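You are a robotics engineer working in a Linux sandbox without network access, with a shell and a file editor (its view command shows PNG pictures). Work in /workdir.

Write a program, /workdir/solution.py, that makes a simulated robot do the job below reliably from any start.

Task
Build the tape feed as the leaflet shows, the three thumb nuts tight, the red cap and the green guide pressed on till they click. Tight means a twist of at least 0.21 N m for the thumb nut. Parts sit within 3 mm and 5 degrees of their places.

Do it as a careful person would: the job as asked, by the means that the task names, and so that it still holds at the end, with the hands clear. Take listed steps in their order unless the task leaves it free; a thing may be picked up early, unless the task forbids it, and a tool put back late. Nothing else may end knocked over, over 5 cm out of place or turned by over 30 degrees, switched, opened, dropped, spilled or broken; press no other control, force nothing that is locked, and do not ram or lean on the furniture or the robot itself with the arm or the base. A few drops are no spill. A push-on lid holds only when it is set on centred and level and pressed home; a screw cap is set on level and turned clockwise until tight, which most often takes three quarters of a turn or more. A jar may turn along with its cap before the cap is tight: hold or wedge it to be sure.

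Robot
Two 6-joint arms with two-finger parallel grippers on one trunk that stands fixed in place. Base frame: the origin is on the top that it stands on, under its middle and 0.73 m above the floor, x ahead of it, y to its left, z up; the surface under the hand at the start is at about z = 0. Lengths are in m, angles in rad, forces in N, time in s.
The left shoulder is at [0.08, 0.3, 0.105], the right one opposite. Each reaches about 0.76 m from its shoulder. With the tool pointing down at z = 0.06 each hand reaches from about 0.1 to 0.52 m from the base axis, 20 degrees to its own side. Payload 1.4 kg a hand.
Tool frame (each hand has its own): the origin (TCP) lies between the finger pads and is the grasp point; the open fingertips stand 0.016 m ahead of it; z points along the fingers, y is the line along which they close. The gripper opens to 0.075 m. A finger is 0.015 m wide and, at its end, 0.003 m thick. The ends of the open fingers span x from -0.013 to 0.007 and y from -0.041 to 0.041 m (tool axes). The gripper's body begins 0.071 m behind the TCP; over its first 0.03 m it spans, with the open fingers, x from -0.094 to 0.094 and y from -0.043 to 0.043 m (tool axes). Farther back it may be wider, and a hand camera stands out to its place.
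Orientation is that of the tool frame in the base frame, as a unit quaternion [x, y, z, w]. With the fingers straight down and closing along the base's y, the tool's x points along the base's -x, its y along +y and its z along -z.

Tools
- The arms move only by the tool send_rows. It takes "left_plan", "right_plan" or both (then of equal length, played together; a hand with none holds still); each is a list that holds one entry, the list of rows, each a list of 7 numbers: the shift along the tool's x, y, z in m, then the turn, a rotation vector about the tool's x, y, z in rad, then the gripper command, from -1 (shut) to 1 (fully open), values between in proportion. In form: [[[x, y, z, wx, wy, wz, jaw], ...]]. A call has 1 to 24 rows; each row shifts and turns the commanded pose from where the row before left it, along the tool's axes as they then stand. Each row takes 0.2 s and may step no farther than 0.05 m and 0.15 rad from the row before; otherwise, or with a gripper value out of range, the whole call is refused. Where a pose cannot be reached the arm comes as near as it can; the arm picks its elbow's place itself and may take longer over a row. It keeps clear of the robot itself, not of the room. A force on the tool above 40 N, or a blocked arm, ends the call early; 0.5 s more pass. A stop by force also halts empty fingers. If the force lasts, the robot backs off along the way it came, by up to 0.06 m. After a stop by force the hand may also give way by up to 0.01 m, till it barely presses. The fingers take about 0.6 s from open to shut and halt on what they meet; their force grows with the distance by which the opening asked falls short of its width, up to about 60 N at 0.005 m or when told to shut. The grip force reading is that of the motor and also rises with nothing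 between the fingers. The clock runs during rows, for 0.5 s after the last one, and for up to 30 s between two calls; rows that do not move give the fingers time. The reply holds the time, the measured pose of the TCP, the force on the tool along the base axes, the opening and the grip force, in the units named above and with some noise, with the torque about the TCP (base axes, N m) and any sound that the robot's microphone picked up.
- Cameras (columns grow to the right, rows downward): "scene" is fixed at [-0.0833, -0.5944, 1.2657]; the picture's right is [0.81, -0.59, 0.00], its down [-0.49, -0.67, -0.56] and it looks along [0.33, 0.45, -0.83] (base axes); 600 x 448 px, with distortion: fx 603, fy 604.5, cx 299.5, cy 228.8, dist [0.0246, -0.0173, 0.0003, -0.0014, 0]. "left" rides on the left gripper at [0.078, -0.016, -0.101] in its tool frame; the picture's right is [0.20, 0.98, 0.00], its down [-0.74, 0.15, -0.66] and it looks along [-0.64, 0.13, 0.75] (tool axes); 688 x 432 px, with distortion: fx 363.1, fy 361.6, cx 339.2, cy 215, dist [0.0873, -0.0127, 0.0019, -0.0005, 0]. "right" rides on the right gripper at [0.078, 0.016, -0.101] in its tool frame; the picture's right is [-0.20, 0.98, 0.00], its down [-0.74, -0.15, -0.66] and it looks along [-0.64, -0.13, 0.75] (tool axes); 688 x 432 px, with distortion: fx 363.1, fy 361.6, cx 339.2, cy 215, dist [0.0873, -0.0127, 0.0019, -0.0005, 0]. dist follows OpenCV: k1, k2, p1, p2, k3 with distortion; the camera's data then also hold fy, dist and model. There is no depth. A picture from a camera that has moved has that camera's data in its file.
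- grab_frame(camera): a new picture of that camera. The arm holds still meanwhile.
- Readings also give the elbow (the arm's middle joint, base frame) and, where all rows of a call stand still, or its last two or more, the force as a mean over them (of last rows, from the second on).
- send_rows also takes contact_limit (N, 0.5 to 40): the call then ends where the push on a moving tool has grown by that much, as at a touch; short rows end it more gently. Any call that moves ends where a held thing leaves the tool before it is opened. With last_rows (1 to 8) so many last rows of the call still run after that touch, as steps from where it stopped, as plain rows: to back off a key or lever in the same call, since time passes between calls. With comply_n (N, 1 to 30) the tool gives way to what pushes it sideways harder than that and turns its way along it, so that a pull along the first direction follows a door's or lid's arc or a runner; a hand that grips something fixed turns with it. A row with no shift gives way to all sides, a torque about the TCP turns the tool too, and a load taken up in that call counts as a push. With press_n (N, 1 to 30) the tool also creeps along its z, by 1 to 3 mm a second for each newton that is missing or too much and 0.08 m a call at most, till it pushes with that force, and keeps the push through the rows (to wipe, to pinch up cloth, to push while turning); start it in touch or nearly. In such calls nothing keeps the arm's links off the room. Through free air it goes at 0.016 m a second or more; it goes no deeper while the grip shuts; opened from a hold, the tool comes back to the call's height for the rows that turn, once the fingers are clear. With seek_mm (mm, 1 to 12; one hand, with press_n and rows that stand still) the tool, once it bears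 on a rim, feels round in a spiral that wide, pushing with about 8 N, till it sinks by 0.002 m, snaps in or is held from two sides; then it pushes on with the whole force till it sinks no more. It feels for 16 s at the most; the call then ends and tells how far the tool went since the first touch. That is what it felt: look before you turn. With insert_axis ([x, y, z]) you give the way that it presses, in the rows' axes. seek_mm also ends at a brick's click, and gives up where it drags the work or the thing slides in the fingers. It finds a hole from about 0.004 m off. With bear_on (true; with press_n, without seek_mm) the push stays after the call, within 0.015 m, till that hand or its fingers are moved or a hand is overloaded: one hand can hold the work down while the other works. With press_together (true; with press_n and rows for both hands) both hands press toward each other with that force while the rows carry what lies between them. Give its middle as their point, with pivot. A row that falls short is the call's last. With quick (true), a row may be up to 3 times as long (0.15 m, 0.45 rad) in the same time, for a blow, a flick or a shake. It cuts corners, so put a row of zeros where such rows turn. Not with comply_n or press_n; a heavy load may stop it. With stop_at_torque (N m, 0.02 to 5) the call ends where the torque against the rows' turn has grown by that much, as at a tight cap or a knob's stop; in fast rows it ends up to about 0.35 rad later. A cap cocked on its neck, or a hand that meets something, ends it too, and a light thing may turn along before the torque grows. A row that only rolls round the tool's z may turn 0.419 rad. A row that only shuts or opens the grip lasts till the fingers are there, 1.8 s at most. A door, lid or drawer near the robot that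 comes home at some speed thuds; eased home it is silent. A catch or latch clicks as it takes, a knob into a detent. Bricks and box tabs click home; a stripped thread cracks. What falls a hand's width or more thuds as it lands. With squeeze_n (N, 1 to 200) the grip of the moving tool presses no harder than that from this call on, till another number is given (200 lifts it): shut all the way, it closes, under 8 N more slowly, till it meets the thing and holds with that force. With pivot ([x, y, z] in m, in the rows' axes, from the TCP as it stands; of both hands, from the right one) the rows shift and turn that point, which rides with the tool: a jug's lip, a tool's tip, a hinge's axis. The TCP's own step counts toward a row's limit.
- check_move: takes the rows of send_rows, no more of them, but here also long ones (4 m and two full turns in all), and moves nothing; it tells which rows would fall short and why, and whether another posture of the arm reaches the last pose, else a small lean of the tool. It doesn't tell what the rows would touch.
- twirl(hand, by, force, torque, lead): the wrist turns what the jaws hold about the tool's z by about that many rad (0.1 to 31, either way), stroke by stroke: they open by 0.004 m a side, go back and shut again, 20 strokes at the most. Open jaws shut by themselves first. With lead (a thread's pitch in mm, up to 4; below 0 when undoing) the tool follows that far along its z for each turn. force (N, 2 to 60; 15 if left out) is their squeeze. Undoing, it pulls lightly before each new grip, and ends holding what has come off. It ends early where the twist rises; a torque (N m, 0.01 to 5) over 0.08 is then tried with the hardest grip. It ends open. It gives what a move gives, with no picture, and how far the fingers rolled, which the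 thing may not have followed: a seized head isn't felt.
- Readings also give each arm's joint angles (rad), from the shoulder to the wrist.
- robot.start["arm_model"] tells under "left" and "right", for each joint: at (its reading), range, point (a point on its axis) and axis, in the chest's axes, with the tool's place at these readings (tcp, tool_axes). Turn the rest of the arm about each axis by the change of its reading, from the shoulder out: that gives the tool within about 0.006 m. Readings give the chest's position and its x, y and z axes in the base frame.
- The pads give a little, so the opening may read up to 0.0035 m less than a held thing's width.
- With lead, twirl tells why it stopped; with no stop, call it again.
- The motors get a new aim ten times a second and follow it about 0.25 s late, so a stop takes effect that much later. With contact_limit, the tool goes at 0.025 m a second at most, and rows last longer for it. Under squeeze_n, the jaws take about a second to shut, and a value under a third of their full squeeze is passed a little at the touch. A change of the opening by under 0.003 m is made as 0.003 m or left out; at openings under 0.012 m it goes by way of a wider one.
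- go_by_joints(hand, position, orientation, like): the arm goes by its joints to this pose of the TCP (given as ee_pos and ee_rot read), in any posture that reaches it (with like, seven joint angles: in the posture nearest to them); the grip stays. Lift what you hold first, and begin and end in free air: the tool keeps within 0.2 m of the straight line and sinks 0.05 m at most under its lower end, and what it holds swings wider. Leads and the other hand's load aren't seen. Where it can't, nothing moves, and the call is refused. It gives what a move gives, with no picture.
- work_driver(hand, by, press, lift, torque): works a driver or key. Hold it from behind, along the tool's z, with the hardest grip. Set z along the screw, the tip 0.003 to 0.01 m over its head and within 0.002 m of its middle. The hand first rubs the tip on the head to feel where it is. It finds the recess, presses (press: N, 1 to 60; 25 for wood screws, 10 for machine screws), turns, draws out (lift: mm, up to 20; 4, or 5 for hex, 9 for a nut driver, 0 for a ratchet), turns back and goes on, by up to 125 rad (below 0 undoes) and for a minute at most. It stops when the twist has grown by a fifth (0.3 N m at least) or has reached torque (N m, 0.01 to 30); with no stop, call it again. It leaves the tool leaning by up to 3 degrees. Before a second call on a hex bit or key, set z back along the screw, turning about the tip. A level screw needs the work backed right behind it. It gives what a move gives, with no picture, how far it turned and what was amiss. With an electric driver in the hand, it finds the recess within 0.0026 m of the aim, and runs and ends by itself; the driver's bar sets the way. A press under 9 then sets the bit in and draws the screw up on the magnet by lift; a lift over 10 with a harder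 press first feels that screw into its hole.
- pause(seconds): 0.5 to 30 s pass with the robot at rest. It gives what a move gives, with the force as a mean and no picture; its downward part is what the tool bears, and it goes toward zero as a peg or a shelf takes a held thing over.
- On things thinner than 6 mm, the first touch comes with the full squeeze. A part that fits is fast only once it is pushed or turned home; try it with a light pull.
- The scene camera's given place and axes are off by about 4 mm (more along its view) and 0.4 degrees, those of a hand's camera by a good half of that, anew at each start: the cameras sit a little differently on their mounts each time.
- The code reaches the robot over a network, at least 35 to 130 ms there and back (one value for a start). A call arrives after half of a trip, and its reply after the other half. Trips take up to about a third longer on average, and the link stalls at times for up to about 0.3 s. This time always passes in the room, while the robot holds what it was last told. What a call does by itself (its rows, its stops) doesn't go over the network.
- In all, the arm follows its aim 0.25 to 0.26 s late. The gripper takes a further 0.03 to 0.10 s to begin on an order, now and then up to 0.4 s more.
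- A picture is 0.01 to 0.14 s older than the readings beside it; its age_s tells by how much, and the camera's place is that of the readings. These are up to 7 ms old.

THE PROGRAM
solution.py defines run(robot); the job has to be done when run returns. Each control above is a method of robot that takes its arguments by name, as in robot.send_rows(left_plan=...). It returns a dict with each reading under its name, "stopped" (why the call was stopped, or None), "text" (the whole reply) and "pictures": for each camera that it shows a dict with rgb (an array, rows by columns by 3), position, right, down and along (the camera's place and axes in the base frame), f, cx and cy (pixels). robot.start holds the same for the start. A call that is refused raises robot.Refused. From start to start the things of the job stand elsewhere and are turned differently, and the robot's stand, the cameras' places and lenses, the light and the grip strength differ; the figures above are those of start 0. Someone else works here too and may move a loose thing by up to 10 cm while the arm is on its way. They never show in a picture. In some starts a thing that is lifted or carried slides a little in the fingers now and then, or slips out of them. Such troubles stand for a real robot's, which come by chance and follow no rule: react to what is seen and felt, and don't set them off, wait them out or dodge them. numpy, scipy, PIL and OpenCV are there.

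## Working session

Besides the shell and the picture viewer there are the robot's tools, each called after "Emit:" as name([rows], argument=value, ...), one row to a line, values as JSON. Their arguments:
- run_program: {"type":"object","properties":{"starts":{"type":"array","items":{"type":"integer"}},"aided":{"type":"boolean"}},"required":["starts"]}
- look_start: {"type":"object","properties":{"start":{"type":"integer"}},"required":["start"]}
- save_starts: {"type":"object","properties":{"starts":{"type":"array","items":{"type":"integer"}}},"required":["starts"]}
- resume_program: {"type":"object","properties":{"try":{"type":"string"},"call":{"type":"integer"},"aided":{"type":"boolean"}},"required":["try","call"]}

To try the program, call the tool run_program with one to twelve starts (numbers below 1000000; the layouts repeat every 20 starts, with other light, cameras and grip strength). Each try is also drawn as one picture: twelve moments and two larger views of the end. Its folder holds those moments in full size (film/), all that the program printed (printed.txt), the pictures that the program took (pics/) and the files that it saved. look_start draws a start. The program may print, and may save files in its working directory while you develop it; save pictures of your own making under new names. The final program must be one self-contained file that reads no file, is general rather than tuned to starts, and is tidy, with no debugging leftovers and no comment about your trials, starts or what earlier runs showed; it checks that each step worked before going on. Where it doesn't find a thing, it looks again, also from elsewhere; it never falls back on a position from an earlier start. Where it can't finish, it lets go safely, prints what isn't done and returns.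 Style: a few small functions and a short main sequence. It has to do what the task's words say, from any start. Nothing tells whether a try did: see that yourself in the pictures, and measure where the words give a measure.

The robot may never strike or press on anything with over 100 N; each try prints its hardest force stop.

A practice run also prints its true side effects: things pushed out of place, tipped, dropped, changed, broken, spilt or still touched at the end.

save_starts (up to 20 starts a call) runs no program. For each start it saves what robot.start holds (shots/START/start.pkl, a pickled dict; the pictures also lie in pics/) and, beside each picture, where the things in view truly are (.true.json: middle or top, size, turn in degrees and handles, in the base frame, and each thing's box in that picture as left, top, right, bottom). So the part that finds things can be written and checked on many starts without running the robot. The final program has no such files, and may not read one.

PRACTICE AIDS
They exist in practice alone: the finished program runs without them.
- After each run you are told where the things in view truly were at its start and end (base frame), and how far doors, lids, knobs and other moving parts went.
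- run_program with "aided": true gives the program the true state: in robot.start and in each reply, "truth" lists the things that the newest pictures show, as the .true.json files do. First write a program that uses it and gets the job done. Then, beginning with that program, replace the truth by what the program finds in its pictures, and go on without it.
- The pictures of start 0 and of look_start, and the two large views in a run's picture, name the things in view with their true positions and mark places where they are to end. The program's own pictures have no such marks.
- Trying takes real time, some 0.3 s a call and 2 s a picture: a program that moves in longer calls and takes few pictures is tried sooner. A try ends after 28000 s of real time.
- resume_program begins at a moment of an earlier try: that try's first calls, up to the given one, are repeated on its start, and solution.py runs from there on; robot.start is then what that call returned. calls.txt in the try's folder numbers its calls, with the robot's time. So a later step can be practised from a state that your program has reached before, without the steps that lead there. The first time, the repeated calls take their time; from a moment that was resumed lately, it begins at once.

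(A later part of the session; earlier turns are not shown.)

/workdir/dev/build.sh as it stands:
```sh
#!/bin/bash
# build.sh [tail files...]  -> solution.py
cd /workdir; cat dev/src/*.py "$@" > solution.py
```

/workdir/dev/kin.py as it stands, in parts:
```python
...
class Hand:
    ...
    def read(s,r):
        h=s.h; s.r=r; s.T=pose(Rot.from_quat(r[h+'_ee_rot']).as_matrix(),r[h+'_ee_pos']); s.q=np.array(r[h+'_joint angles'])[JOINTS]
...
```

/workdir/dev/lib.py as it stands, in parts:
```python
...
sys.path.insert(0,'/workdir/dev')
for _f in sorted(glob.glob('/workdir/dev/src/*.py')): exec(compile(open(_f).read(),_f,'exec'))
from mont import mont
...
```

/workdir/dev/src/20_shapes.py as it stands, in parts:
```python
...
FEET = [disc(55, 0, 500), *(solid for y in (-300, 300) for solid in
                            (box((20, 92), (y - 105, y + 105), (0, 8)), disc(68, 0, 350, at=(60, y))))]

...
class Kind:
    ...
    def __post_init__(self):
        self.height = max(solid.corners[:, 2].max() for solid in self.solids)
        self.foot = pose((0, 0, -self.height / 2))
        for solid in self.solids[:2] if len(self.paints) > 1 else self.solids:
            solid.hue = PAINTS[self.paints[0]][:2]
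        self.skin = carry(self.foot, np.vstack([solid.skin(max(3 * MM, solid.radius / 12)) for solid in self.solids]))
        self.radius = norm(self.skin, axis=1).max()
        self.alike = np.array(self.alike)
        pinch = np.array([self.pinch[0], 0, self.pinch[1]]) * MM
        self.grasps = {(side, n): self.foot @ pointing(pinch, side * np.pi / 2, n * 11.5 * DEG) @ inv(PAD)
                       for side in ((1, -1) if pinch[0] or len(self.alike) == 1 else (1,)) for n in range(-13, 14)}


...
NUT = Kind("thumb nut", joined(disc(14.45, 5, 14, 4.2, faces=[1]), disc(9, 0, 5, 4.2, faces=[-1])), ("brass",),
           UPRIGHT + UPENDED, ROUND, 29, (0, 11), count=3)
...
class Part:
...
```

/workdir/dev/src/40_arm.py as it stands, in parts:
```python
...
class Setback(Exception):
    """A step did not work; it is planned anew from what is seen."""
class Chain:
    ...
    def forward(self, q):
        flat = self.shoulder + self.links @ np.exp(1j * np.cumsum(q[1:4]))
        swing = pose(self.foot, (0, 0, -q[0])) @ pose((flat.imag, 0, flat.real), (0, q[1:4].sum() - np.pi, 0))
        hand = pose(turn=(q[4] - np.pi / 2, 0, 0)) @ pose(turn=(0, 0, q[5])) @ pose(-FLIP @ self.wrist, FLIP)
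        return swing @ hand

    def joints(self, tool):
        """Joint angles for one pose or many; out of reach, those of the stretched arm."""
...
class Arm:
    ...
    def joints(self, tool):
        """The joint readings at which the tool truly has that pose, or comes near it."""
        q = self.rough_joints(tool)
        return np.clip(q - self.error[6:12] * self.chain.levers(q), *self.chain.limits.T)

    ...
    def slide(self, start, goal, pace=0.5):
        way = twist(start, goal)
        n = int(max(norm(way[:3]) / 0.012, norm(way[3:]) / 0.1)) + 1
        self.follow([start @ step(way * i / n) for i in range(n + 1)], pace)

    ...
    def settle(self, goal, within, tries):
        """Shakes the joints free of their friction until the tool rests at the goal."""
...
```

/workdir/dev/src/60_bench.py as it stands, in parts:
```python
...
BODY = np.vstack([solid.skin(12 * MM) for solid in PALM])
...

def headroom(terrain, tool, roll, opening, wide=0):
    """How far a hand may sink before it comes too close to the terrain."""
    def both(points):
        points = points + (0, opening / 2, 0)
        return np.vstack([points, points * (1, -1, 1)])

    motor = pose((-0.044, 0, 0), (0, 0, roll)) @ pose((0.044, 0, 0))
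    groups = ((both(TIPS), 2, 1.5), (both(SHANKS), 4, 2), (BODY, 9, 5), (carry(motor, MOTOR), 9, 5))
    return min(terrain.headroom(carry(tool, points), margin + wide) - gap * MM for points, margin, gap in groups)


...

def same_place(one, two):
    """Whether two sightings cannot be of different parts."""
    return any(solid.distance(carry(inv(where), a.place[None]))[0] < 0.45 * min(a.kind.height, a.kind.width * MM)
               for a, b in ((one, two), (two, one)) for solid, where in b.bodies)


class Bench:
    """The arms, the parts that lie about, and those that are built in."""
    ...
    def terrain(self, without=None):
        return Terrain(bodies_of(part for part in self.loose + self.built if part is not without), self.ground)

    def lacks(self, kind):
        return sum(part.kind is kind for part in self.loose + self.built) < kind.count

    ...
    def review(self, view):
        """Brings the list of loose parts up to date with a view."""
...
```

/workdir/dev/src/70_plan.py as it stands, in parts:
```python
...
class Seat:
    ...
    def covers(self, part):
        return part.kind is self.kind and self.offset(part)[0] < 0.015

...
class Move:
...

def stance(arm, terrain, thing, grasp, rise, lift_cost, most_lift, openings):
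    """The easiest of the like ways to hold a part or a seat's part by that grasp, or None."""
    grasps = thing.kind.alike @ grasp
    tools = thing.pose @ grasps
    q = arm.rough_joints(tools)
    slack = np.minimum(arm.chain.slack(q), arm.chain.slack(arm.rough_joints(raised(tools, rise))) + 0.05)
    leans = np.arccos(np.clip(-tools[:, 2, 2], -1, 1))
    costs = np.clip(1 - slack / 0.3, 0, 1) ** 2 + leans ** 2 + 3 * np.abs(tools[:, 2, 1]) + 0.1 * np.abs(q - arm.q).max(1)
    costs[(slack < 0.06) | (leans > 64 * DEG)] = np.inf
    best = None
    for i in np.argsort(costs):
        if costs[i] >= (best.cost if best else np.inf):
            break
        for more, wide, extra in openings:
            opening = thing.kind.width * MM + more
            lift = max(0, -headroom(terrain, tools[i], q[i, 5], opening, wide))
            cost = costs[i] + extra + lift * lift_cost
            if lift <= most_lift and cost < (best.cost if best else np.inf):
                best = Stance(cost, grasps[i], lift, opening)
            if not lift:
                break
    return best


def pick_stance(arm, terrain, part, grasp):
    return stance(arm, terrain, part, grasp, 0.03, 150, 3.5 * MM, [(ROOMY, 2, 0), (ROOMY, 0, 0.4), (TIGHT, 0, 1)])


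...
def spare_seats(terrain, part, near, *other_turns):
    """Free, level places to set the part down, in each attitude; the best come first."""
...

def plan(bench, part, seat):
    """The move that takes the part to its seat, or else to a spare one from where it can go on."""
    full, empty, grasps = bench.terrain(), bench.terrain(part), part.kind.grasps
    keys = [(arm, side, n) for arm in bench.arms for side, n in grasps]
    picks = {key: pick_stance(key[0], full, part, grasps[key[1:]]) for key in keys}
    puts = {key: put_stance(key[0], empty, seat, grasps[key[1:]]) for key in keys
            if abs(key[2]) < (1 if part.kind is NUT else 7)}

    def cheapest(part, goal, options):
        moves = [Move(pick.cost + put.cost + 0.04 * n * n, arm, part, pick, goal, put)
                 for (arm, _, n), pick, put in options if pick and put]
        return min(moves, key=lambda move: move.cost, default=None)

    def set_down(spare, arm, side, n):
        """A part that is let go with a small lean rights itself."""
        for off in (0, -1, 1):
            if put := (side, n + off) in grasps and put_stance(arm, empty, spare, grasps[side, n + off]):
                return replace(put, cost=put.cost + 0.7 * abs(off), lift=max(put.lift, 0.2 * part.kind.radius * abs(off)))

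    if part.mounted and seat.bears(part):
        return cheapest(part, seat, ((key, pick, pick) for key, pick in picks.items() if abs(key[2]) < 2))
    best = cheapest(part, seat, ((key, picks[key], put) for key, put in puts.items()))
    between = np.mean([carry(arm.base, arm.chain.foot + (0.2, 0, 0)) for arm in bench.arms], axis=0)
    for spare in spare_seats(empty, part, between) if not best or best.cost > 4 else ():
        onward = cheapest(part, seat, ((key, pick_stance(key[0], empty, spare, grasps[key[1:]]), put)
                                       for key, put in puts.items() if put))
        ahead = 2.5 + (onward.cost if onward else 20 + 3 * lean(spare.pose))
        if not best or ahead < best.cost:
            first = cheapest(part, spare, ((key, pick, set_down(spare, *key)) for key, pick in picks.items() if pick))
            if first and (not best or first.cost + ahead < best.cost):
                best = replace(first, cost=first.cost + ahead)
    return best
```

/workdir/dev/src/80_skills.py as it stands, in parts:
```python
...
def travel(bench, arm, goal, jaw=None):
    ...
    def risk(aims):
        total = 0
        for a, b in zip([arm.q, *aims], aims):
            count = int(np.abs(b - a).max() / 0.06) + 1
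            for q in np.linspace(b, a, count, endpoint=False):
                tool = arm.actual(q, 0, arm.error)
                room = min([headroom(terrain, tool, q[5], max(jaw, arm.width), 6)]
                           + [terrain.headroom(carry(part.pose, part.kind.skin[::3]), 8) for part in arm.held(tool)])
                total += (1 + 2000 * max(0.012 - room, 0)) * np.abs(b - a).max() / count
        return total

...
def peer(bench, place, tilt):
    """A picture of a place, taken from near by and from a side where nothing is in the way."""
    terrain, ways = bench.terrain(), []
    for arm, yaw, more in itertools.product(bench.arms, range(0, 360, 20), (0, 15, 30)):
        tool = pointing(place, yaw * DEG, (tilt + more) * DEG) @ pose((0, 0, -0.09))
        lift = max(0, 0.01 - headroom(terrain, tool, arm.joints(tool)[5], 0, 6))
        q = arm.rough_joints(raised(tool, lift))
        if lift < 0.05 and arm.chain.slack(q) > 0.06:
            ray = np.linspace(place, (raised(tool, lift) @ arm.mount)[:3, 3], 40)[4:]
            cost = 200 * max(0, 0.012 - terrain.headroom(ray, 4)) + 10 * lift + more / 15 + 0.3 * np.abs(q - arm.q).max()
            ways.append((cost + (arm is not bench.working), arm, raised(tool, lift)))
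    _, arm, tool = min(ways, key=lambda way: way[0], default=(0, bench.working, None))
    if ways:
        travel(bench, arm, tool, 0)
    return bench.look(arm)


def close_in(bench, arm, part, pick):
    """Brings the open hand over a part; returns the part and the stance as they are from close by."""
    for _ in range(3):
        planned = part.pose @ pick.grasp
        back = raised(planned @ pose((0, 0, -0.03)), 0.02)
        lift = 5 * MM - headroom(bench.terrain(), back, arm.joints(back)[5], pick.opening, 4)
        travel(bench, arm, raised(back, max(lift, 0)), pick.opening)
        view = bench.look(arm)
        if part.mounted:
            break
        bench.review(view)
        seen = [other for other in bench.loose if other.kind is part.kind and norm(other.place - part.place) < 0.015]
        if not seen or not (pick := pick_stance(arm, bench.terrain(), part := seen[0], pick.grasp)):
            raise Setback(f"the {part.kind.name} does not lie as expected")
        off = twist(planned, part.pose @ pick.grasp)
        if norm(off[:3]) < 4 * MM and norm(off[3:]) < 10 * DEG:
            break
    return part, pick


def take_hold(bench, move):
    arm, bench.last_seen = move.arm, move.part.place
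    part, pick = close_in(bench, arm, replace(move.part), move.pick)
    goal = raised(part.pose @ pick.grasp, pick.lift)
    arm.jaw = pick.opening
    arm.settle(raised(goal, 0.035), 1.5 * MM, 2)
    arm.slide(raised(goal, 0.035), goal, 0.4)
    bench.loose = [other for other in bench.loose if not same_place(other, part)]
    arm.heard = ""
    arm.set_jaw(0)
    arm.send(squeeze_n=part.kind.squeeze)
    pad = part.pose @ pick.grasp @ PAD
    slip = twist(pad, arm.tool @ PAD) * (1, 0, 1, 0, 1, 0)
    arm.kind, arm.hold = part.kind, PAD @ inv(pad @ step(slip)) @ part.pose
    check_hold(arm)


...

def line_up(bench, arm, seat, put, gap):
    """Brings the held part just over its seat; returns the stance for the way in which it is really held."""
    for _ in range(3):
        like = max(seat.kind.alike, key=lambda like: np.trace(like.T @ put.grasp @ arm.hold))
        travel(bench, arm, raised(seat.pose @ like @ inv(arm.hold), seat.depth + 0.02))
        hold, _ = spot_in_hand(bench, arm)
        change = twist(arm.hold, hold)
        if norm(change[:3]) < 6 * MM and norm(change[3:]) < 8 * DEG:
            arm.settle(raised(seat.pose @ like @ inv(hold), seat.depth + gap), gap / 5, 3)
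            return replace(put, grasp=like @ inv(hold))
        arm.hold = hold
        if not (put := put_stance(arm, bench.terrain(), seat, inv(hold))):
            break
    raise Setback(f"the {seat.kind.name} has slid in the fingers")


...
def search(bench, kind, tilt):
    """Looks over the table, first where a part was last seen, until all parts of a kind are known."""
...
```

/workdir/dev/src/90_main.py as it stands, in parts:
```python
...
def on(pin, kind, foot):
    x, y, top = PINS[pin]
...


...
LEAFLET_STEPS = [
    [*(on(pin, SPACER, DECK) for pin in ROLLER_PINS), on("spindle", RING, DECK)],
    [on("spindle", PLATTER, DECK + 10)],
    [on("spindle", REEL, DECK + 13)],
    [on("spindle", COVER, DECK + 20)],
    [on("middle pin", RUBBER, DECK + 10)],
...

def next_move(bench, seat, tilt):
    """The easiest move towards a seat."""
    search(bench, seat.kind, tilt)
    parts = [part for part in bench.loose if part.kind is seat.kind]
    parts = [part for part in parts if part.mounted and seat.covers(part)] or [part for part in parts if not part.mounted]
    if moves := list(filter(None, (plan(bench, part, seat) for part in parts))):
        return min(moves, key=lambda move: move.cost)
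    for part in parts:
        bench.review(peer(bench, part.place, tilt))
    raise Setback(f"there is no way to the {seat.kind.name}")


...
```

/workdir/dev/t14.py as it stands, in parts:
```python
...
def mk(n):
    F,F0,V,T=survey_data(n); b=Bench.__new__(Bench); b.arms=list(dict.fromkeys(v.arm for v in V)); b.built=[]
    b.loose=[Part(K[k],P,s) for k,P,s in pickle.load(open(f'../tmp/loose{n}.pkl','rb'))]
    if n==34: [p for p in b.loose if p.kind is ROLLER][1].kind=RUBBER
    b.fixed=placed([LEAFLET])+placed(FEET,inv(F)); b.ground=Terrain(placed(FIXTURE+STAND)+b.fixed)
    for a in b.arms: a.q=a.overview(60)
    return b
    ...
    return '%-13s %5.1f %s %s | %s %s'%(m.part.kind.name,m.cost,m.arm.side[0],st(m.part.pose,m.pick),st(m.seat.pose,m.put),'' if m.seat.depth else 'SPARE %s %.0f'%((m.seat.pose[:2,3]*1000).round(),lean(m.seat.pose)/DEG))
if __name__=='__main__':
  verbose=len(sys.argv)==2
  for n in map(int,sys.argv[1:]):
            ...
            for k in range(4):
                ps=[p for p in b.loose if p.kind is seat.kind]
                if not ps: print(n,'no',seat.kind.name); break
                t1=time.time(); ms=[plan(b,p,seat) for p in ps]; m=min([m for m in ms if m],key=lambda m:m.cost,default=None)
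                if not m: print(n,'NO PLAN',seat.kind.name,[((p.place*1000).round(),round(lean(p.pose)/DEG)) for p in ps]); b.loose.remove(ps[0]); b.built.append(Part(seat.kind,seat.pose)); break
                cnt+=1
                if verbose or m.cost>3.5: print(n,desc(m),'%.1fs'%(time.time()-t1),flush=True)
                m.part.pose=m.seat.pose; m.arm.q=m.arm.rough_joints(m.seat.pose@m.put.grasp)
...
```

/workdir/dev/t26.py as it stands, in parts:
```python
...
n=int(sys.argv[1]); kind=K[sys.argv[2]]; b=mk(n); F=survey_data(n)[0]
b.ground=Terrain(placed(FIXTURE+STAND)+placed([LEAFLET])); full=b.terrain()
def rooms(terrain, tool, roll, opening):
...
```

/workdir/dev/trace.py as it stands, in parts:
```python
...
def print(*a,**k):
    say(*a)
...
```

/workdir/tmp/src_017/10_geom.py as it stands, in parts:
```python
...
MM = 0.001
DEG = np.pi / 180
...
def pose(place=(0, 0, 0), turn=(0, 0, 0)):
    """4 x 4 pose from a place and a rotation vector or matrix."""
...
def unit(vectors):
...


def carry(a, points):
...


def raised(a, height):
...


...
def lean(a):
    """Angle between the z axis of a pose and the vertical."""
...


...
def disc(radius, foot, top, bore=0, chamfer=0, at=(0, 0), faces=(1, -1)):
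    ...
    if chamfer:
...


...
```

```bash
cd /workdir; python - <<'E'
def edit(f,*pairs):
    s=open('dev/src/'+f).read()
    for a,b in pairs:
        assert s.count(a)==1,(f,a,s.count(a))
        s=s.replace(a,b)
    open('dev/src/'+f,'w').write(s)
edit('20_shapes.py',("disc(68, 0, 350, at=(60, y))","disc(40, 0, 350, at=(60, y))"))
edit('60_bench.py',('''def headroom(terrain, tool, roll, opening, wide=0):
    """How far a hand may sink before it comes too close to the terrain."""
''','''def headroom(arm, terrain, tool, opening, wide=0, q=None):
    """How far a hand may sink before it comes too close to the terrain or to the foot of its arm."""
'''),
('''    motor = pose((-0.044, 0, 0), (0, 0, roll)) @ pose((0.044, 0, 0))
''','''    q = arm.joints(tool) if q is None else q
    body = carry(arm.chain.forward(q), BODY) - arm.chain.foot
    over_foot = body[norm(body[:, :2], axis=1) < 0.07, 2] - 0.075
    motor = pose((-0.044, 0, 0), (0, 0, q[5])) @ pose((0.044, 0, 0))
'''),
('''    return min(terrain.headroom(carry(tool, points), margin + wide) - gap * MM for points, margin, gap in groups)
''','''    return min(over_foot.min(initial=1), *(terrain.headroom(carry(tool, points), margin + wide) - gap * MM
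                                           for points, margin, gap in groups))
'''),
('''    def lacks(self, kind):''','''    def around(self, part):
        """What is in the way of a hand that grasps the part; the fingers pass a small one on both sides."""
        return self.terrain(part if part.kind.radius < 0.04 else None)

    def lacks(self, kind):'''))
edit('70_plan.py',("headroom(terrain, tools[i], q[i, 5], opening, wide)","headroom(arm, terrain, tools[i], opening, wide, aim)"),
('''            break
        for more, wide''','''            break
        aim = arm.joints(tools[i])
        for more, wide'''),
('''def plan(bench, part, seat):
    """The move that takes the part to its seat, or else to a spare one from where it can go on."""
    full, empty, grasps = bench.terrain(), bench.terrain(part), part.kind.grasps
''','''def plan(bench, part, seat, due=True):
    """The move that takes the part to its seat, if it is due, or else to a spare one from where it can go on."""
    around, empty, grasps = bench.around(part), bench.terrain(part), part.kind.grasps
'''),
("pick_stance(key[0], full, part,","pick_stance(key[0], around, part,"),
("for key, put in puts.items()))\n    between","for key, put in puts.items() if due))\n    between"),
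("spare_seats(empty, part, between)","spare_seats(bench.terrain(), part, between)"))
edit('80_skills.py',("headroom(terrain, tool, q[5], max(jaw, arm.width), 6)","headroom(arm, terrain, tool, max(jaw, arm.width), 6, q)"),
("headroom(terrain, tool, arm.joints(tool)[5], 0, 6)","headroom(arm, terrain, tool, 0, 6)"),
("headroom(bench.terrain(), back, arm.joints(back)[5], pick.opening, 4)","headroom(arm, bench.terrain(), back, pick.opening, 4)"),
("pick_stance(arm, bench.terrain(), part := seen[0], pick.grasp)","pick_stance(arm, bench.around(part := seen[0]), part, pick.grasp)"),
('''    arm.jaw = pick.opening
    arm.settle(raised(goal, 0.035), 1.5 * MM, 2)
    arm.slide(raised(goal, 0.035), goal, 0.4)
''','''    over = pose(0.035 * unit((0, 0, 1) - goal[:3, 1] * goal[2, 1])) @ goal
    arm.jaw = pick.opening
    arm.settle(over, 1.5 * MM, 2)
    arm.slide(over, goal, 0.4)
'''))
edit('90_main.py',('''def next_move(bench, seat, tilt):
    """The easiest move towards a seat."""
    search(bench, seat.kind, tilt)
    parts = [part for part in bench.loose if part.kind is seat.kind]
    parts = [part for part in parts if part.mounted and seat.covers(part)] or [part for part in parts if not part.mounted]
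    if moves := list(filter(None, (plan(bench, part, seat) for part in parts))):
        return min(moves, key=lambda move: move.cost)
    for part in parts:
        bench.review(peer(bench, part.place, tilt))
    raise Setback(f"there is no way to the {seat.kind.name}")
''','''def parts_for(bench, seat):
    parts = [part for part in bench.loose if part.kind is seat.kind]
    return [part for part in parts if part.mounted and seat.covers(part)] or [part for part in parts if not part.mounted]


def next_move(bench, seat, tilt):
    """The easiest move towards a seat; failing that, after a closer look, one that clears a neighbour away."""
    search(bench, seat.kind, tilt)
    for doubtful in [None, *parts_for(bench, seat)]:
        if doubtful:
            bench.review(peer(bench, doubtful.place, tilt))
        if move := cheapest(plan(bench, part, seat) for part in parts_for(bench, seat)):
            return move
    for part, other in sorted(itertools.product(parts_for(bench, seat), bench.loose), key=lambda pair: gap(*pair)):
        later = next(later for seats in LEAFLET_STEPS for later in seats if later.kind is other.kind)
        if other is not part and not other.mounted and gap(part, other) < 0.08 and (move := plan(bench, other, later, False)):
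            return move
    raise Setback(f"there is no way to the {seat.kind.name}")
'''))
edit('60_bench.py',('''def same_place(one, two):''','''def gap(one, two):
    return norm(one.place - two.place) - one.kind.radius - two.kind.radius


def same_place(one, two):'''))
edit('70_plan.py',('''    def cheapest(part, goal, options):
        moves = [Move(pick.cost + put.cost + 0.04 * n * n, arm, part, pick, goal, put)
                 for (arm, _, n), pick, put in options if pick and put]
        return min(moves, key=lambda move: move.cost, default=None)
''','''    def easiest(goal, options):
        return cheapest(Move(pick.cost + put.cost + 0.04 * n * n, arm, part, pick, goal, put)
                        for (arm, _, n), pick, put in options if pick and put)
'''),
("return cheapest(part, seat, ((key, pick, pick)","return easiest(seat, ((key, pick, pick)"),
("best = cheapest(part, seat, (","best = easiest(seat, ("),
('''onward = cheapest(part, seat, ((key, pick_stance(key[0], empty, spare, grasps[key[1:]]), put)
                                       for key''','''onward = easiest(seat, ((key, pick_stance(key[0], empty, spare, grasps[key[1:]]), put)
                                for key'''),
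("first = cheapest(part, spare, (","first = easiest(spare, ("),
('''def stance(arm,''','''def cheapest(moves):
    return min(filter(None, moves), key=lambda move: move.cost, default=None)


def stance(arm,'''))
edit('80_skills.py',("def line_up(bench, arm, seat, put, gap):","def line_up(bench, arm, seat, put, above):"),("seat.depth + gap), gap / 5, 3)","seat.depth + above), above / 5, 3)"))
s=open('dev/t14.py').read()
a=s.index("                ps=[p"); b=s.index("                cnt+=1")
s=s[:a]+'''                ps=[p for p in b.loose if p.kind is seat.kind]
                if not ps: print(n,'no',seat.kind.name); break
                t1=time.time()
                try: m=next_move(b,seat,0)
                except Setback: print(n,'NO PLAN',seat.kind.name,[((p.place*1000).round(),round(lean(p.pose)/DEG)) for p in ps]); b.loose.remove(ps[0]); b.built.append(Part(seat.kind,seat.pose)); break
'''+s[b:]
s=s.replace("if __name__=='__main__':","if __name__=='__main__':\n  import lib; lib.search=lambda *a:0; lib.peer=lambda *a:0; Bench.review=lambda *a:0")
s=s.replace("    for a in b.arms: a.q=","    for a in b.arms: a.q=")
open('dev/t14.py','w').write(s)
E
cd dev; export OMP_NUM_THREADS=1 OPENBLAS_NUM_THREADS=1; (python t14.py 20 21 22 23 24 25 26 27 28 29 > ../tmp/o1.txt 2>&1 &); python t14.py 30 31 32 33 34 35 36 37 38 39 > ../tmp/o2.txt 2>&1; sleep 25; cat ../tmp/o1.txt ../tmp/o2.txt
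```

```text
20 guide roller    3.5 r yaw -70 lean 35 lift 0.4 op 46 sl0.27 | yaw  90 lean 57 lift 0.0 op 37 sl0.78  0.6s
20 green guide     7.2 r yaw  -1 lean 10 lift 0.0 op 42 sl0.32 | yaw 130 lean 10 lift 0.0 op 33 sl0.55 SPARE [-130. -200.] 90 2.2s
20 moves 19 19s
21 moves 19 16s
22 green guide    12.4 r yaw -61 lean 27 lift 3.0 op 36 sl0.60 | yaw 130 lean 25 lift 0.0 op 33 sl0.55 SPARE [ -50. -220.] 90 1.1s
22 moves 19 16s
23 no thumb nut
23 moves 17 13s
24 green guide     7.4 r yaw   9 lean 24 lift 0.2 op 42 sl0.87 | yaw 130 lean 21 lift 0.3 op 33 sl0.42 SPARE [ -50. -220.] 90 1.4s
24 moves 20 15s
25 green guide    30.1 r yaw  23 lean  2 lift 0.0 op 42 sl0.60 | yaw -70 lean  2 lift 0.0 op 33 sl0.46 SPARE [ -50. -280.] 90 23.1s
25 moves 19 48s
26 green guide     7.2 r yaw  49 lean 21 lift 0.4 op 42 sl0.75 | yaw 130 lean 21 lift 0.3 op 33 sl0.47 SPARE [ -50. -220.] 90 2.0s
26 moves 19 19s
27 green guide     8.1 r yaw -23 lean  2 lift 0.0 op 42 sl0.21 | yaw 170 lean  2 lift 0.0 op 33 sl0.33 SPARE [-150.  -80.] 90 1.9s
27 moves 19 21s
28 green guide     7.2 r yaw -30 lean 21 lift 0.0 op 42 sl0.20 | yaw 170 lean 21 lift 0.0 op 33 sl0.36 SPARE [-150.   20.] 90 1.7s
28 moves 19 24s
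29 green guide     7.8 r yaw -22 lean  8 lift 0.0 op 42 sl0.17 | yaw 170 lean 10 lift 0.0 op 33 sl0.34 SPARE [-150.   20.] 90 1.1s
29 moves 20 19s
30 thumb nut       4.4 l yaw  90 lean  2 lift 0.0 op 45 sl0.28 | yaw -90 lean 46 lift 0.0 op 36 sl0.38 SPARE [-130.  -80.] 0 1.7s
30 moves 20 20s
31 green guide     8.6 r yaw  68 lean  2 lift 3.3 op 42 sl0.57 | yaw 130 lean  2 lift 0.0 op 33 sl0.63 SPARE [-130. -200.] 90 1.7s
31 moves 20 19s
32 green guide     7.1 r yaw  44 lean 21 lift 0.4 op 42 sl0.49 | yaw 130 lean 21 lift 0.3 op 33 sl0.31 SPARE [  10. -220.] 90 1.9s
32 moves 19 16s
33 moves 18 12s
34 green guide     3.9 r yaw  47 lean  6 lift 3.5 op 36 sl0.54 | yaw  90 lean 57 lift 0.0 op 33 sl0.73  0.2s
34 red cap         9.1 r yaw -89 lean 32 lift 1.4 op 32 sl0.38 | yaw  90 lean 13 lift 0.0 op 23 sl0.33 SPARE [-110. -220.] 90 11.2s
34 moves 19 27s
35 moves 18 16s
36 moves 18 17s
37 green guide     7.8 r yaw -51 lean 16 lift 2.4 op 42 sl0.25 | yaw 170 lean 10 lift 0.0 op 33 sl0.42 SPARE [-150.   20.] 90 1.5s
37 moves 19 20s
38 green guide     7.1 r yaw  13 lean 21 lift 0.6 op 42 sl0.49 | yaw 130 lean 21 lift 0.3 op 33 sl0.46 SPARE [ -50. -280.] 90 2.4s
38 NO PLAN red cap [(array([ 239., -265.,    8.]), 90)]
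38 moves 18 39s
39 green guide     7.9 r yaw -31 lean 14 lift 0.0 op 42 sl0.16 | yaw 130 lean 10 lift 0.0 op 33 sl0.55 SPARE [ -50. -280.] 90 1.4s
39 moves 21 19s
```

```bash
cd /workdir/dev; sed -i 's/full=b.terrain()/full=b.terrain()/' t26.py; python t26.py 38 "red cap"
```

```text
part [ 238.63 -264.53    7.9 ] axis [-0.98 -0.18  0.  ] x [ 0.18 -0.98  0.  ]
foot [-285.19  103.44  104.39] [-283.17  102.27  105.1 ]
left (1, -3) 0 lean 55 slack 0.15 column 502 side -0.00 -2.0 11.1 -46.7[  79 -258   -8] 59.8
foot [-265.63 -498.79  107.68] [-262.32 -497.36  105.1 ]
right (1, -6) 23 lean 26 slack 0.27 column 417 side 0.26 -5.1[ 236 -278   -4] 15.0 11.7 140.1
right (1, -5) 0 lean 32 slack 0.62 column 410 side -0.00 -1.9 20.6 -13.4[ 264 -209  127] 60.5
right (1, -5) 23 lean 35 slack 0.75 column 407 side 0.26 -5.7[ 238 -278   -4] 14.8 0.6 129.9
right (1, -4) 0 lean 44 slack 0.97 column 400 side -0.00 -2.1 17.0 -17.4[ 100 -254   21] 98.4
right (1, -4) 23 lean 46 slack 1.07 column 397 side 0.26 -5.9[ 240 -277   -4] 11.3 -26.9[ 113 -325   11] 91.2
right (1, -3) 0 lean 55 slack 1.24 column 388 side -0.00 -2.0 11.1 -46.7[  79 -258   -8] 70.8
right (1, -3) 23 lean 57 slack 1.18 column 378 side 0.26 -5.7[ 241 -277   -4] 7.4 -55.2[  91 -321  -17] 62.7
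```

```bash
cd /workdir; cat > dev/ed.py <<'E'
def edit(f,*pairs):
    f=f if '/' in f else '/workdir/dev/src/'+f
    s=open(f).read()
    for a,b in pairs:
        assert s.count(a)==1,(f,a,s.count(a))
        s=s.replace(a,b)
    open(f,'w').write(s)
E
cd dev; python - <<'E'
from ed import edit
edit('20_shapes.py',("n * 11.5 * DEG","n * 7.5 * DEG"),("range(-13, 14)","range(-20, 21)"))
edit('70_plan.py',("if abs(key[2]) < (1 if part.kind is NUT else 7)}","if abs(key[2]) < (1 if part.kind is NUT else 9)}"),
("0.04 * n * n","0.017 * n * n"),
("for off in (0, -1, 1):","for off in (0, -1, 1, -2, 2):"),
("put.cost + 0.7 * abs(off), lift=max(put.lift, 0.2 * part.kind.radius * abs(off))","put.cost + 0.5 * abs(off), lift=max(put.lift, 0.13 * part.kind.radius * abs(off))"),
("if abs(key[2]) < 2))","if abs(key[2]) < 3))"),
('''    picks = {key: pick_stance(key[0], around, part, grasps[key[1:]]) for key in keys}
''','''    picks = {key: pick_stance(key[0], around, part, grasps[key[1:]]) for key in keys}
    if not any(picks.values()):
        return None
'''))
E
export OMP_NUM_THREADS=1 OPENBLAS_NUM_THREADS=1; (python t14.py 20 21 22 23 24 25 26 27 28 29 > ../tmp/o1.txt 2>&1 &); python t14.py 30 31 32 33 34 35 36 37 38 39 > ../tmp/o2.txt 2>&1; sleep 25; cat ../tmp/o1.txt ../tmp/o2.txt
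```

```text
20 guide roller    3.6 r yaw -71 lean 33 lift 0.2 op 46 sl0.32 | yaw  90 lean 60 lift 0.0 op 37 sl0.75  0.5s
20 green guide     7.2 r yaw  -1 lean  8 lift 0.0 op 42 sl0.36 | yaw 150 lean  8 lift 0.0 op 33 sl0.41 SPARE [ -50. -220.] 90 3.4s
20 moves 19 24s
21 moves 19 21s
22 green guide    11.9 r yaw -62 lean 26 lift 3.0 op 36 sl0.57 | yaw -30 lean 23 lift 0.0 op 33 sl0.38 SPARE [ -50. -220.] 90 1.5s
22 moves 19 20s
23 no thumb nut
23 moves 17 20s
24 green guide     7.2 r yaw   8 lean 26 lift 0.3 op 42 sl0.91 | yaw -30 lean 23 lift 0.4 op 33 sl0.56 SPARE [ -50. -220.] 90 2.4s
24 moves 20 24s
25 green guide    30.0 r yaw  23 lean  0 lift 0.0 op 42 sl0.60 | yaw -70 lean  0 lift 0.0 op 33 sl0.43 SPARE [ -50. -280.] 90 7.4s
25 green guide     6.8 r yaw 110 lean 30 lift 0.0 op 42 sl0.47 | yaw -70 lean 30 lift 0.0 op 33 sl0.45 SPARE [ -50. -200.] 90 12.5s
25 moves 20 42s
26 green guide     6.9 r yaw  49 lean 22 lift 0.4 op 42 sl0.72 | yaw -30 lean 23 lift 0.4 op 33 sl0.70 SPARE [ -10. -260.] 90 1.8s
26 moves 19 21s
27 green guide     8.0 r yaw -23 lean  8 lift 0.0 op 42 sl0.38 | yaw 130 lean  8 lift 0.0 op 33 sl0.40 SPARE [ -50. -280.] 90 1.8s
27 moves 19 22s
28 green guide     6.9 r yaw -30 lean 15 lift 0.0 op 42 sl0.31 | yaw 150 lean 15 lift 0.0 op 33 sl0.51 SPARE [ -50. -220.] 90 1.9s
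28 moves 19 22s
29 green guide     7.4 r yaw -22 lean  6 lift 0.0 op 42 sl0.22 | yaw 150 lean  8 lift 0.0 op 33 sl0.41 SPARE [ -50. -220.] 90 2.6s
29 moves 20 36s
30 thumb nut       4.3 l yaw  90 lean  3 lift 0.0 op 45 sl0.26 | yaw -90 lean 45 lift 0.0 op 36 sl0.40 SPARE [-130.  -80.] 0 2.8s
30 green guide     6.8 r yaw -65 lean 22 lift 0.0 op 42 sl0.29 | yaw-170 lean 23 lift 0.0 op 33 sl0.27 SPARE [-150.  -20.] 90 2.6s
30 moves 21 33s
31 green guide     8.3 r yaw  68 lean  0 lift 3.4 op 42 sl0.55 | yaw 130 lean  0 lift 0.0 op 33 sl0.56 SPARE [ -50. -280.] 90 2.6s
31 moves 20 22s
32 green guide     6.9 r yaw  44 lean 22 lift 0.5 op 42 sl0.47 | yaw 110 lean 23 lift 0.4 op 33 sl0.71 SPARE [ -50. -220.] 90 1.6s
32 moves 19 26s
33 moves 18 18s
34 green guide     7.9 r yaw  47 lean  4 lift 3.3 op 36 sl0.57 | yaw 150 lean 30 lift 0.0 op 33 sl0.51 SPARE [ -50. -220.] 90 1.5s
34 red cap         8.7 r yaw  91 lean 30 lift 0.1 op 32 sl0.51 | yaw 120 lean 15 lift 1.1 op 23 sl0.71 SPARE [ -70. -260.] 90 20.0s
34 moves 20 42s
35 moves 18 22s
36 green guide     6.6 r yaw  57 lean 30 lift 0.0 op 42 sl0.32 | yaw 130 lean 30 lift 0.0 op 33 sl0.56 SPARE [-130. -220.] 90 3.3s
36 moves 19 24s
37 green guide     7.6 r yaw -51 lean 14 lift 2.4 op 42 sl0.28 | yaw 170 lean  8 lift 0.0 op 33 sl0.41 SPARE [-150.   20.] 90 2.4s
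37 moves 19 25s
38 green guide     6.9 r yaw  13 lean 23 lift 0.7 op 42 sl0.47 | yaw -10 lean 23 lift 0.4 op 33 sl0.74 SPARE [ -50. -220.] 90 2.4s
38 red cap         4.1 r yaw  10 lean 37 lift 2.1 op 26 sl0.79 | yaw 180 lean 52 lift 1.4 op 23 sl0.12  16.0s
38 moves 19 39s
39 green guide     7.6 r yaw -31 lean 12 lift 0.0 op 42 sl0.20 | yaw 150 lean  8 lift 0.0 op 33 sl0.33 SPARE [ -50. -220.] 90 2.8s
39 moves 21 31s
```

```bash
cd /workdir
cat > tmp/tail_late.py <<'E'
LEAFLET_STEPS=[[LEAFLET_STEPS[-2][2]],[LEAFLET_STEPS[-1][0]],[LEAFLET_STEPS[-1][1]]]
WALL=700
E
dev/build.sh dev/dbg.py dev/trace.py tmp/tail_late.py; python -m pyflakes solution.py 2>&1 | head; python -c "import solution"
```

```text
python3.13: No module named pyflakes
```

Emit:
run_program(starts=[47,54,58,42], aided=true)

```text
start 47: the program ran to its end; ended at 610 s after 250 calls; force stops 0; side effects: none; picture: runs/019_start47/film.png
truly, at the start (base frame, m): brake ring middle [0.504, 0.275, 0.014], turned 178.0 degrees; reel platter middle [0.334, 0.401, 0.019], turned 89.0 degrees; small tape reel middle [0.32, 0.625, 0.017], turned -10.0 degrees; reel cover middle [0.465, 0.415, 0.024], turned -90.0 degrees; guide roller middle [0.304, -0.227, 0.022], turned -11.0 degrees; brass spacer middle [0.434, 0.207, 0.014], turned 0.0 degrees; rubber roller middle [0.262, -0.162, 0.022], turned -180.0 degrees; brass spacer middle [0.446, 0.173, 0.014], turned -162.0 degrees; guide roller middle [0.256, -0.097, 0.022], turned 52.0 degrees; pillar sleeve middle [0.322, -0.179, 0.028], turned 36.0 degrees; roller bridge middle [0.42, -0.17, 0.029], turned -90.0 degrees; thumb nut middle [0.441, -0.011, 0.016], turned 79.0 degrees; thumb nut middle [0.508, 0.131, 0.016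], turned 176.0 degrees; thumb nut middle [0.336, 0.526, 0.016], turned 117.0 degrees; oil cap middle [0.205, -0.315, 0.008], turned 99.0 degrees; tape guide middle [0.494, -0.305, 0.018], turned 163.0 degrees
truly, at the end (base frame, m): brake ring middle [0.504, 0.275, 0.014], turned 178.0 degrees; reel platter middle [0.334, 0.401, 0.019], turned 89.0 degrees; small tape reel middle [0.32, 0.626, 0.017], turned -10.0 degrees; brass spacer middle [0.498, 0.054, 0.014], turned -131.0 degrees; guide roller middle [0.304, -0.227, 0.022], turned -11.0 degrees; brass spacer middle [0.434, 0.207, 0.014], turned 0.0 degrees; rubber roller middle [0.262, -0.162, 0.022], turned -180.0 degrees; brass spacer middle [0.446, 0.173, 0.014], turned -162.0 degrees; guide roller middle [0.256, -0.097, 0.022], turned 52.0 degrees; pillar sleeve middle [0.235, 0.054, 0.019], turned 157.0 degrees; pillar sleeve middle [0.322, -0.179, 0.028], turned 36.0 degrees; roller bridge middle [0.42, -0.17, 0.029], turned -90.0 degrees; thumb nut middle [0.441, -0.011, 0.016], turned 79.0 degrees; thumb nut middle [0.508, 0.131, 0.016], turned 176.0 degrees; thumb nut middle [0.335, 0.027, 0.074], turned 44.0 degrees; oil cap middle [0.26, -0.055, 0.017], turned 101.0 degrees
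Trying anew: the green guide does not go on.
Trying anew: the green guide does not lie as expected.
WALL LIMIT

start 54: the program ran to its end; ended at 606 s after 238 calls; force stops 0; side effects: none; picture: runs/019_start54/film.png
truly, at the start (base frame, m): brake ring middle [0.387, 0.242, 0.014], turned 112.0 degrees; reel platter middle [0.27, 0.465, 0.019], turned -90.0 degrees; small tape reel middle [0.338, 0.631, 0.019], turned -171.0 degrees; reel cover middle [0.415, 0.465, 0.024], turned -90.0 degrees; brass spacer middle [0.376, 0.126, 0.014], turned -122.0 degrees; guide roller middle [0.357, -0.268, 0.022], turned 102.0 degrees; brass spacer middle [0.461, 0.148, 0.014], turned -118.0 degrees; rubber roller middle [0.285, -0.045, 0.022], turned -90.0 degrees; brass spacer middle [0.389, 0.178, 0.014], turned -179.0 degrees; guide roller middle [0.268, -0.125, 0.022], turned -162.0 degrees; pillar sleeve middle [0.242, -0.002, 0.028], turned 133.0 degrees; pillar sleeve middle [0.236, -0.072, 0.028], turned 143.0 degrees; roller bridge middle [0.37, -0.12, 0.029], turned -90.0 degrees; thumb nut middle [0.45, 0.069, 0.016], turned 139.0 degrees; thumb nut middle [0.446, -0.016, 0.016], turned 2.0 degrees; thumb nut middle [0.235, 0.642, 0.016], turned 109.0 degrees
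truly, at the end (base frame, m): brake ring middle [0.387, 0.242, 0.014], turned 112.0 degrees; reel platter middle [0.27, 0.465, 0.019], turned -90.0 degrees; small tape reel middle [0.338, 0.631, 0.019], turned -171.0 degrees; reel cover middle [0.415, 0.465, 0.024], turned -90.0 degrees; brass spacer middle [0.376, 0.126, 0.014], turned -123.0 degrees; brass spacer middle [0.461, 0.148, 0.014], turned -118.0 degrees; rubber roller middle [0.285, -0.045, 0.022], turned -90.0 degrees; brass spacer middle [0.389, 0.178, 0.014], turned -179.0 degrees; guide roller middle [0.268, -0.125, 0.022], turned -162.0 degrees; pillar sleeve middle [0.242, -0.002, 0.028], turned 133.0 degrees; pillar sleeve middle [0.236, -0.072, 0.028], turned 143.0 degrees; roller bridge middle [0.37, -0.12, 0.029], turned -90.0 degrees; thumb nut middle [0.45, 0.069, 0.016], turned 139.0 degrees; thumb nut middle [0.446, -0.016, 0.016], turned 2.0 degrees; thumb nut middle [0.285, 0.077, 0.074], turned 18.0 degrees; oil cap middle [0.411, -0.31, 0.009], turned 36.0 degrees
Trying anew: the green guide does not lie as expected.
Trying anew: the green guide has slid in the fingers.
WALL LIMIT

start 58: the program ran to its end; ended at 642 s after 257 calls; force stops 0; side effects: none; picture: runs/019_start58/film.png
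truly, at the start (base frame, m): brake ring middle [0.493, 0.367, 0.014], turned 149.0 degrees; reel platter middle [0.237, 0.526, 0.017], turned -156.0 degrees; small tape reel middle [0.438, 0.646, 0.019], turned -86.0 degrees; reel cover middle [0.465, 0.465, 0.024], turned -90.0 degrees; brass spacer middle [0.429, 0.172, 0.014], turned 10.0 degrees; guide roller middle [0.438, -0.261, 0.022], turned -96.0 degrees; brass spacer middle [0.486, 0.024, 0.014], turned -137.0 degrees; rubber roller middle [0.234, 0.091, 0.017], turned -47.0 degrees; brass spacer middle [0.435, 0.356, 0.014], turned 168.0 degrees; guide roller middle [0.335, -0.115, 0.022], turned -90.0 degrees; pillar sleeve middle [0.495, -0.132, 0.034], turned -143.0 degrees; pillar sleeve middle [0.278, -0.133, 0.028], turned 180.0 degrees; roller bridge middle [0.42, -0.12, 0.029], turned -90.0 degrees; thumb nut middle [0.444, 0.274, 0.016], turned 180.0 degrees; thumb nut middle [0.499, 0.148, 0.016], turned 55.0 degrees; thumb nut middle [0.283, 0.65, 0.016], turned -4.0 degrees
truly, at the end (base frame, m): brake ring middle [0.493, 0.367, 0.014], turned 149.0 degrees; reel platter middle [0.237, 0.526, 0.017], turned -156.0 degrees; small tape reel middle [0.438, 0.646, 0.019], turned -86.0 degrees; reel cover middle [0.465, 0.465, 0.024], turned -90.0 degrees; brass spacer middle [0.429, 0.172, 0.014], turned 10.0 degrees; guide roller middle [0.438, -0.261, 0.022], turned -96.0 degrees; brass spacer middle [0.486, 0.024, 0.014], turned -137.0 degrees; rubber roller middle [0.234, 0.091, 0.017], turned -48.0 degrees; brass spacer middle [0.435, 0.356, 0.014], turned 168.0 degrees; guide roller middle [0.335, -0.115, 0.022], turned -90.0 degrees; pillar sleeve middle [0.495, -0.132, 0.034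], turned -143.0 degrees; roller bridge middle [0.42, -0.12, 0.029], turned -90.0 degrees; thumb nut middle [0.444, 0.274, 0.016], turned 180.0 degrees; thumb nut middle [0.499, 0.148, 0.016], turned 55.0 degrees; thumb nut middle [0.335, 0.077, 0.074], turned -95.0 degrees; oil cap middle [0.573, -0.07, 0.008], turned 101.0 degrees
WALL LIMIT

start 42: the program ran to its end; ended at 607 s after 243 calls; force stops 0; side effects: none; picture: runs/019_start42/film.png
truly, at the start (base frame, m): brake ring middle [0.451, 0.261, 0.014], turned -147.0 degrees; reel platter middle [0.258, 0.384, 0.019], turned -96.0 degrees; small tape reel middle [0.434, 0.548, 0.019], turned 127.0 degrees; reel cover middle [0.435, 0.37, 0.024], turned 149.0 degrees; brass spacer middle [0.475, 0.098, 0.014], turned 171.0 degrees; guide roller middle [0.301, -0.32, 0.022], turned -114.0 degrees; brass spacer middle [0.512, 0.051, 0.014], turned -16.0 degrees; rubber roller middle [0.323, -0.13, 0.022], turned -15.0 degrees; brass spacer middle [0.502, 0.172, 0.014], turned 61.0 degrees; guide roller middle [0.259, -0.13, 0.022], turned -17.0 degrees; pillar sleeve middle [0.369, -0.166, 0.028], turned 53.0 degrees; roller bridge middle [0.42, -0.22, 0.029], turned -90.0 degrees; thumb nut middle [0.443, -0.013, 0.016], turned -144.0 degrees; thumb nut middle [0.439, -0.11, 0.016], turned 142.0 degrees; oil cap middle [0.371, -0.305, 0.017], turned -9.0 degrees; tape guide middle [0.237, -0.327, 0.013], turned -176.0 degrees
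truly, at the end (base frame, m): brake ring middle [0.451, 0.261, 0.014], turned -147.0 degrees; reel platter middle [0.258, 0.384, 0.019], turned -96.0 degrees; small tape reel middle [0.434, 0.548, 0.019], turned 127.0 degrees; reel cover middle [0.435, 0.37, 0.024], turned 149.0 degrees; brass spacer middle [0.475, 0.098, 0.014], turned 171.0 degrees; guide roller middle [0.301, -0.32, 0.022], turned -115.0 degrees; brass spacer middle [0.512, 0.051, 0.014], turned -16.0 degrees; rubber roller middle [0.323, -0.13, 0.022], turned -15.0 degrees; brass spacer middle [0.502, 0.172, 0.014], turned 61.0 degrees; guide roller middle [0.259, -0.13, 0.022], turned -18.0 degrees; pillar sleeve middle [0.351, -0.202, 0.028], turned 162.0 degrees; pillar sleeve middle [0.369, -0.166, 0.028], turned 53.0 degrees; roller bridge middle [0.42, -0.22, 0.029], turned -90.0 degrees; thumb nut middle [0.443, -0.013, 0.016], turned -144.0 degrees; thumb nut middle [0.439, -0.11, 0.016], turned 142.0 degrees; thumb nut middle [0.335, -0.023, 0.074], turned -16.0 degrees
WALL LIMIT
```

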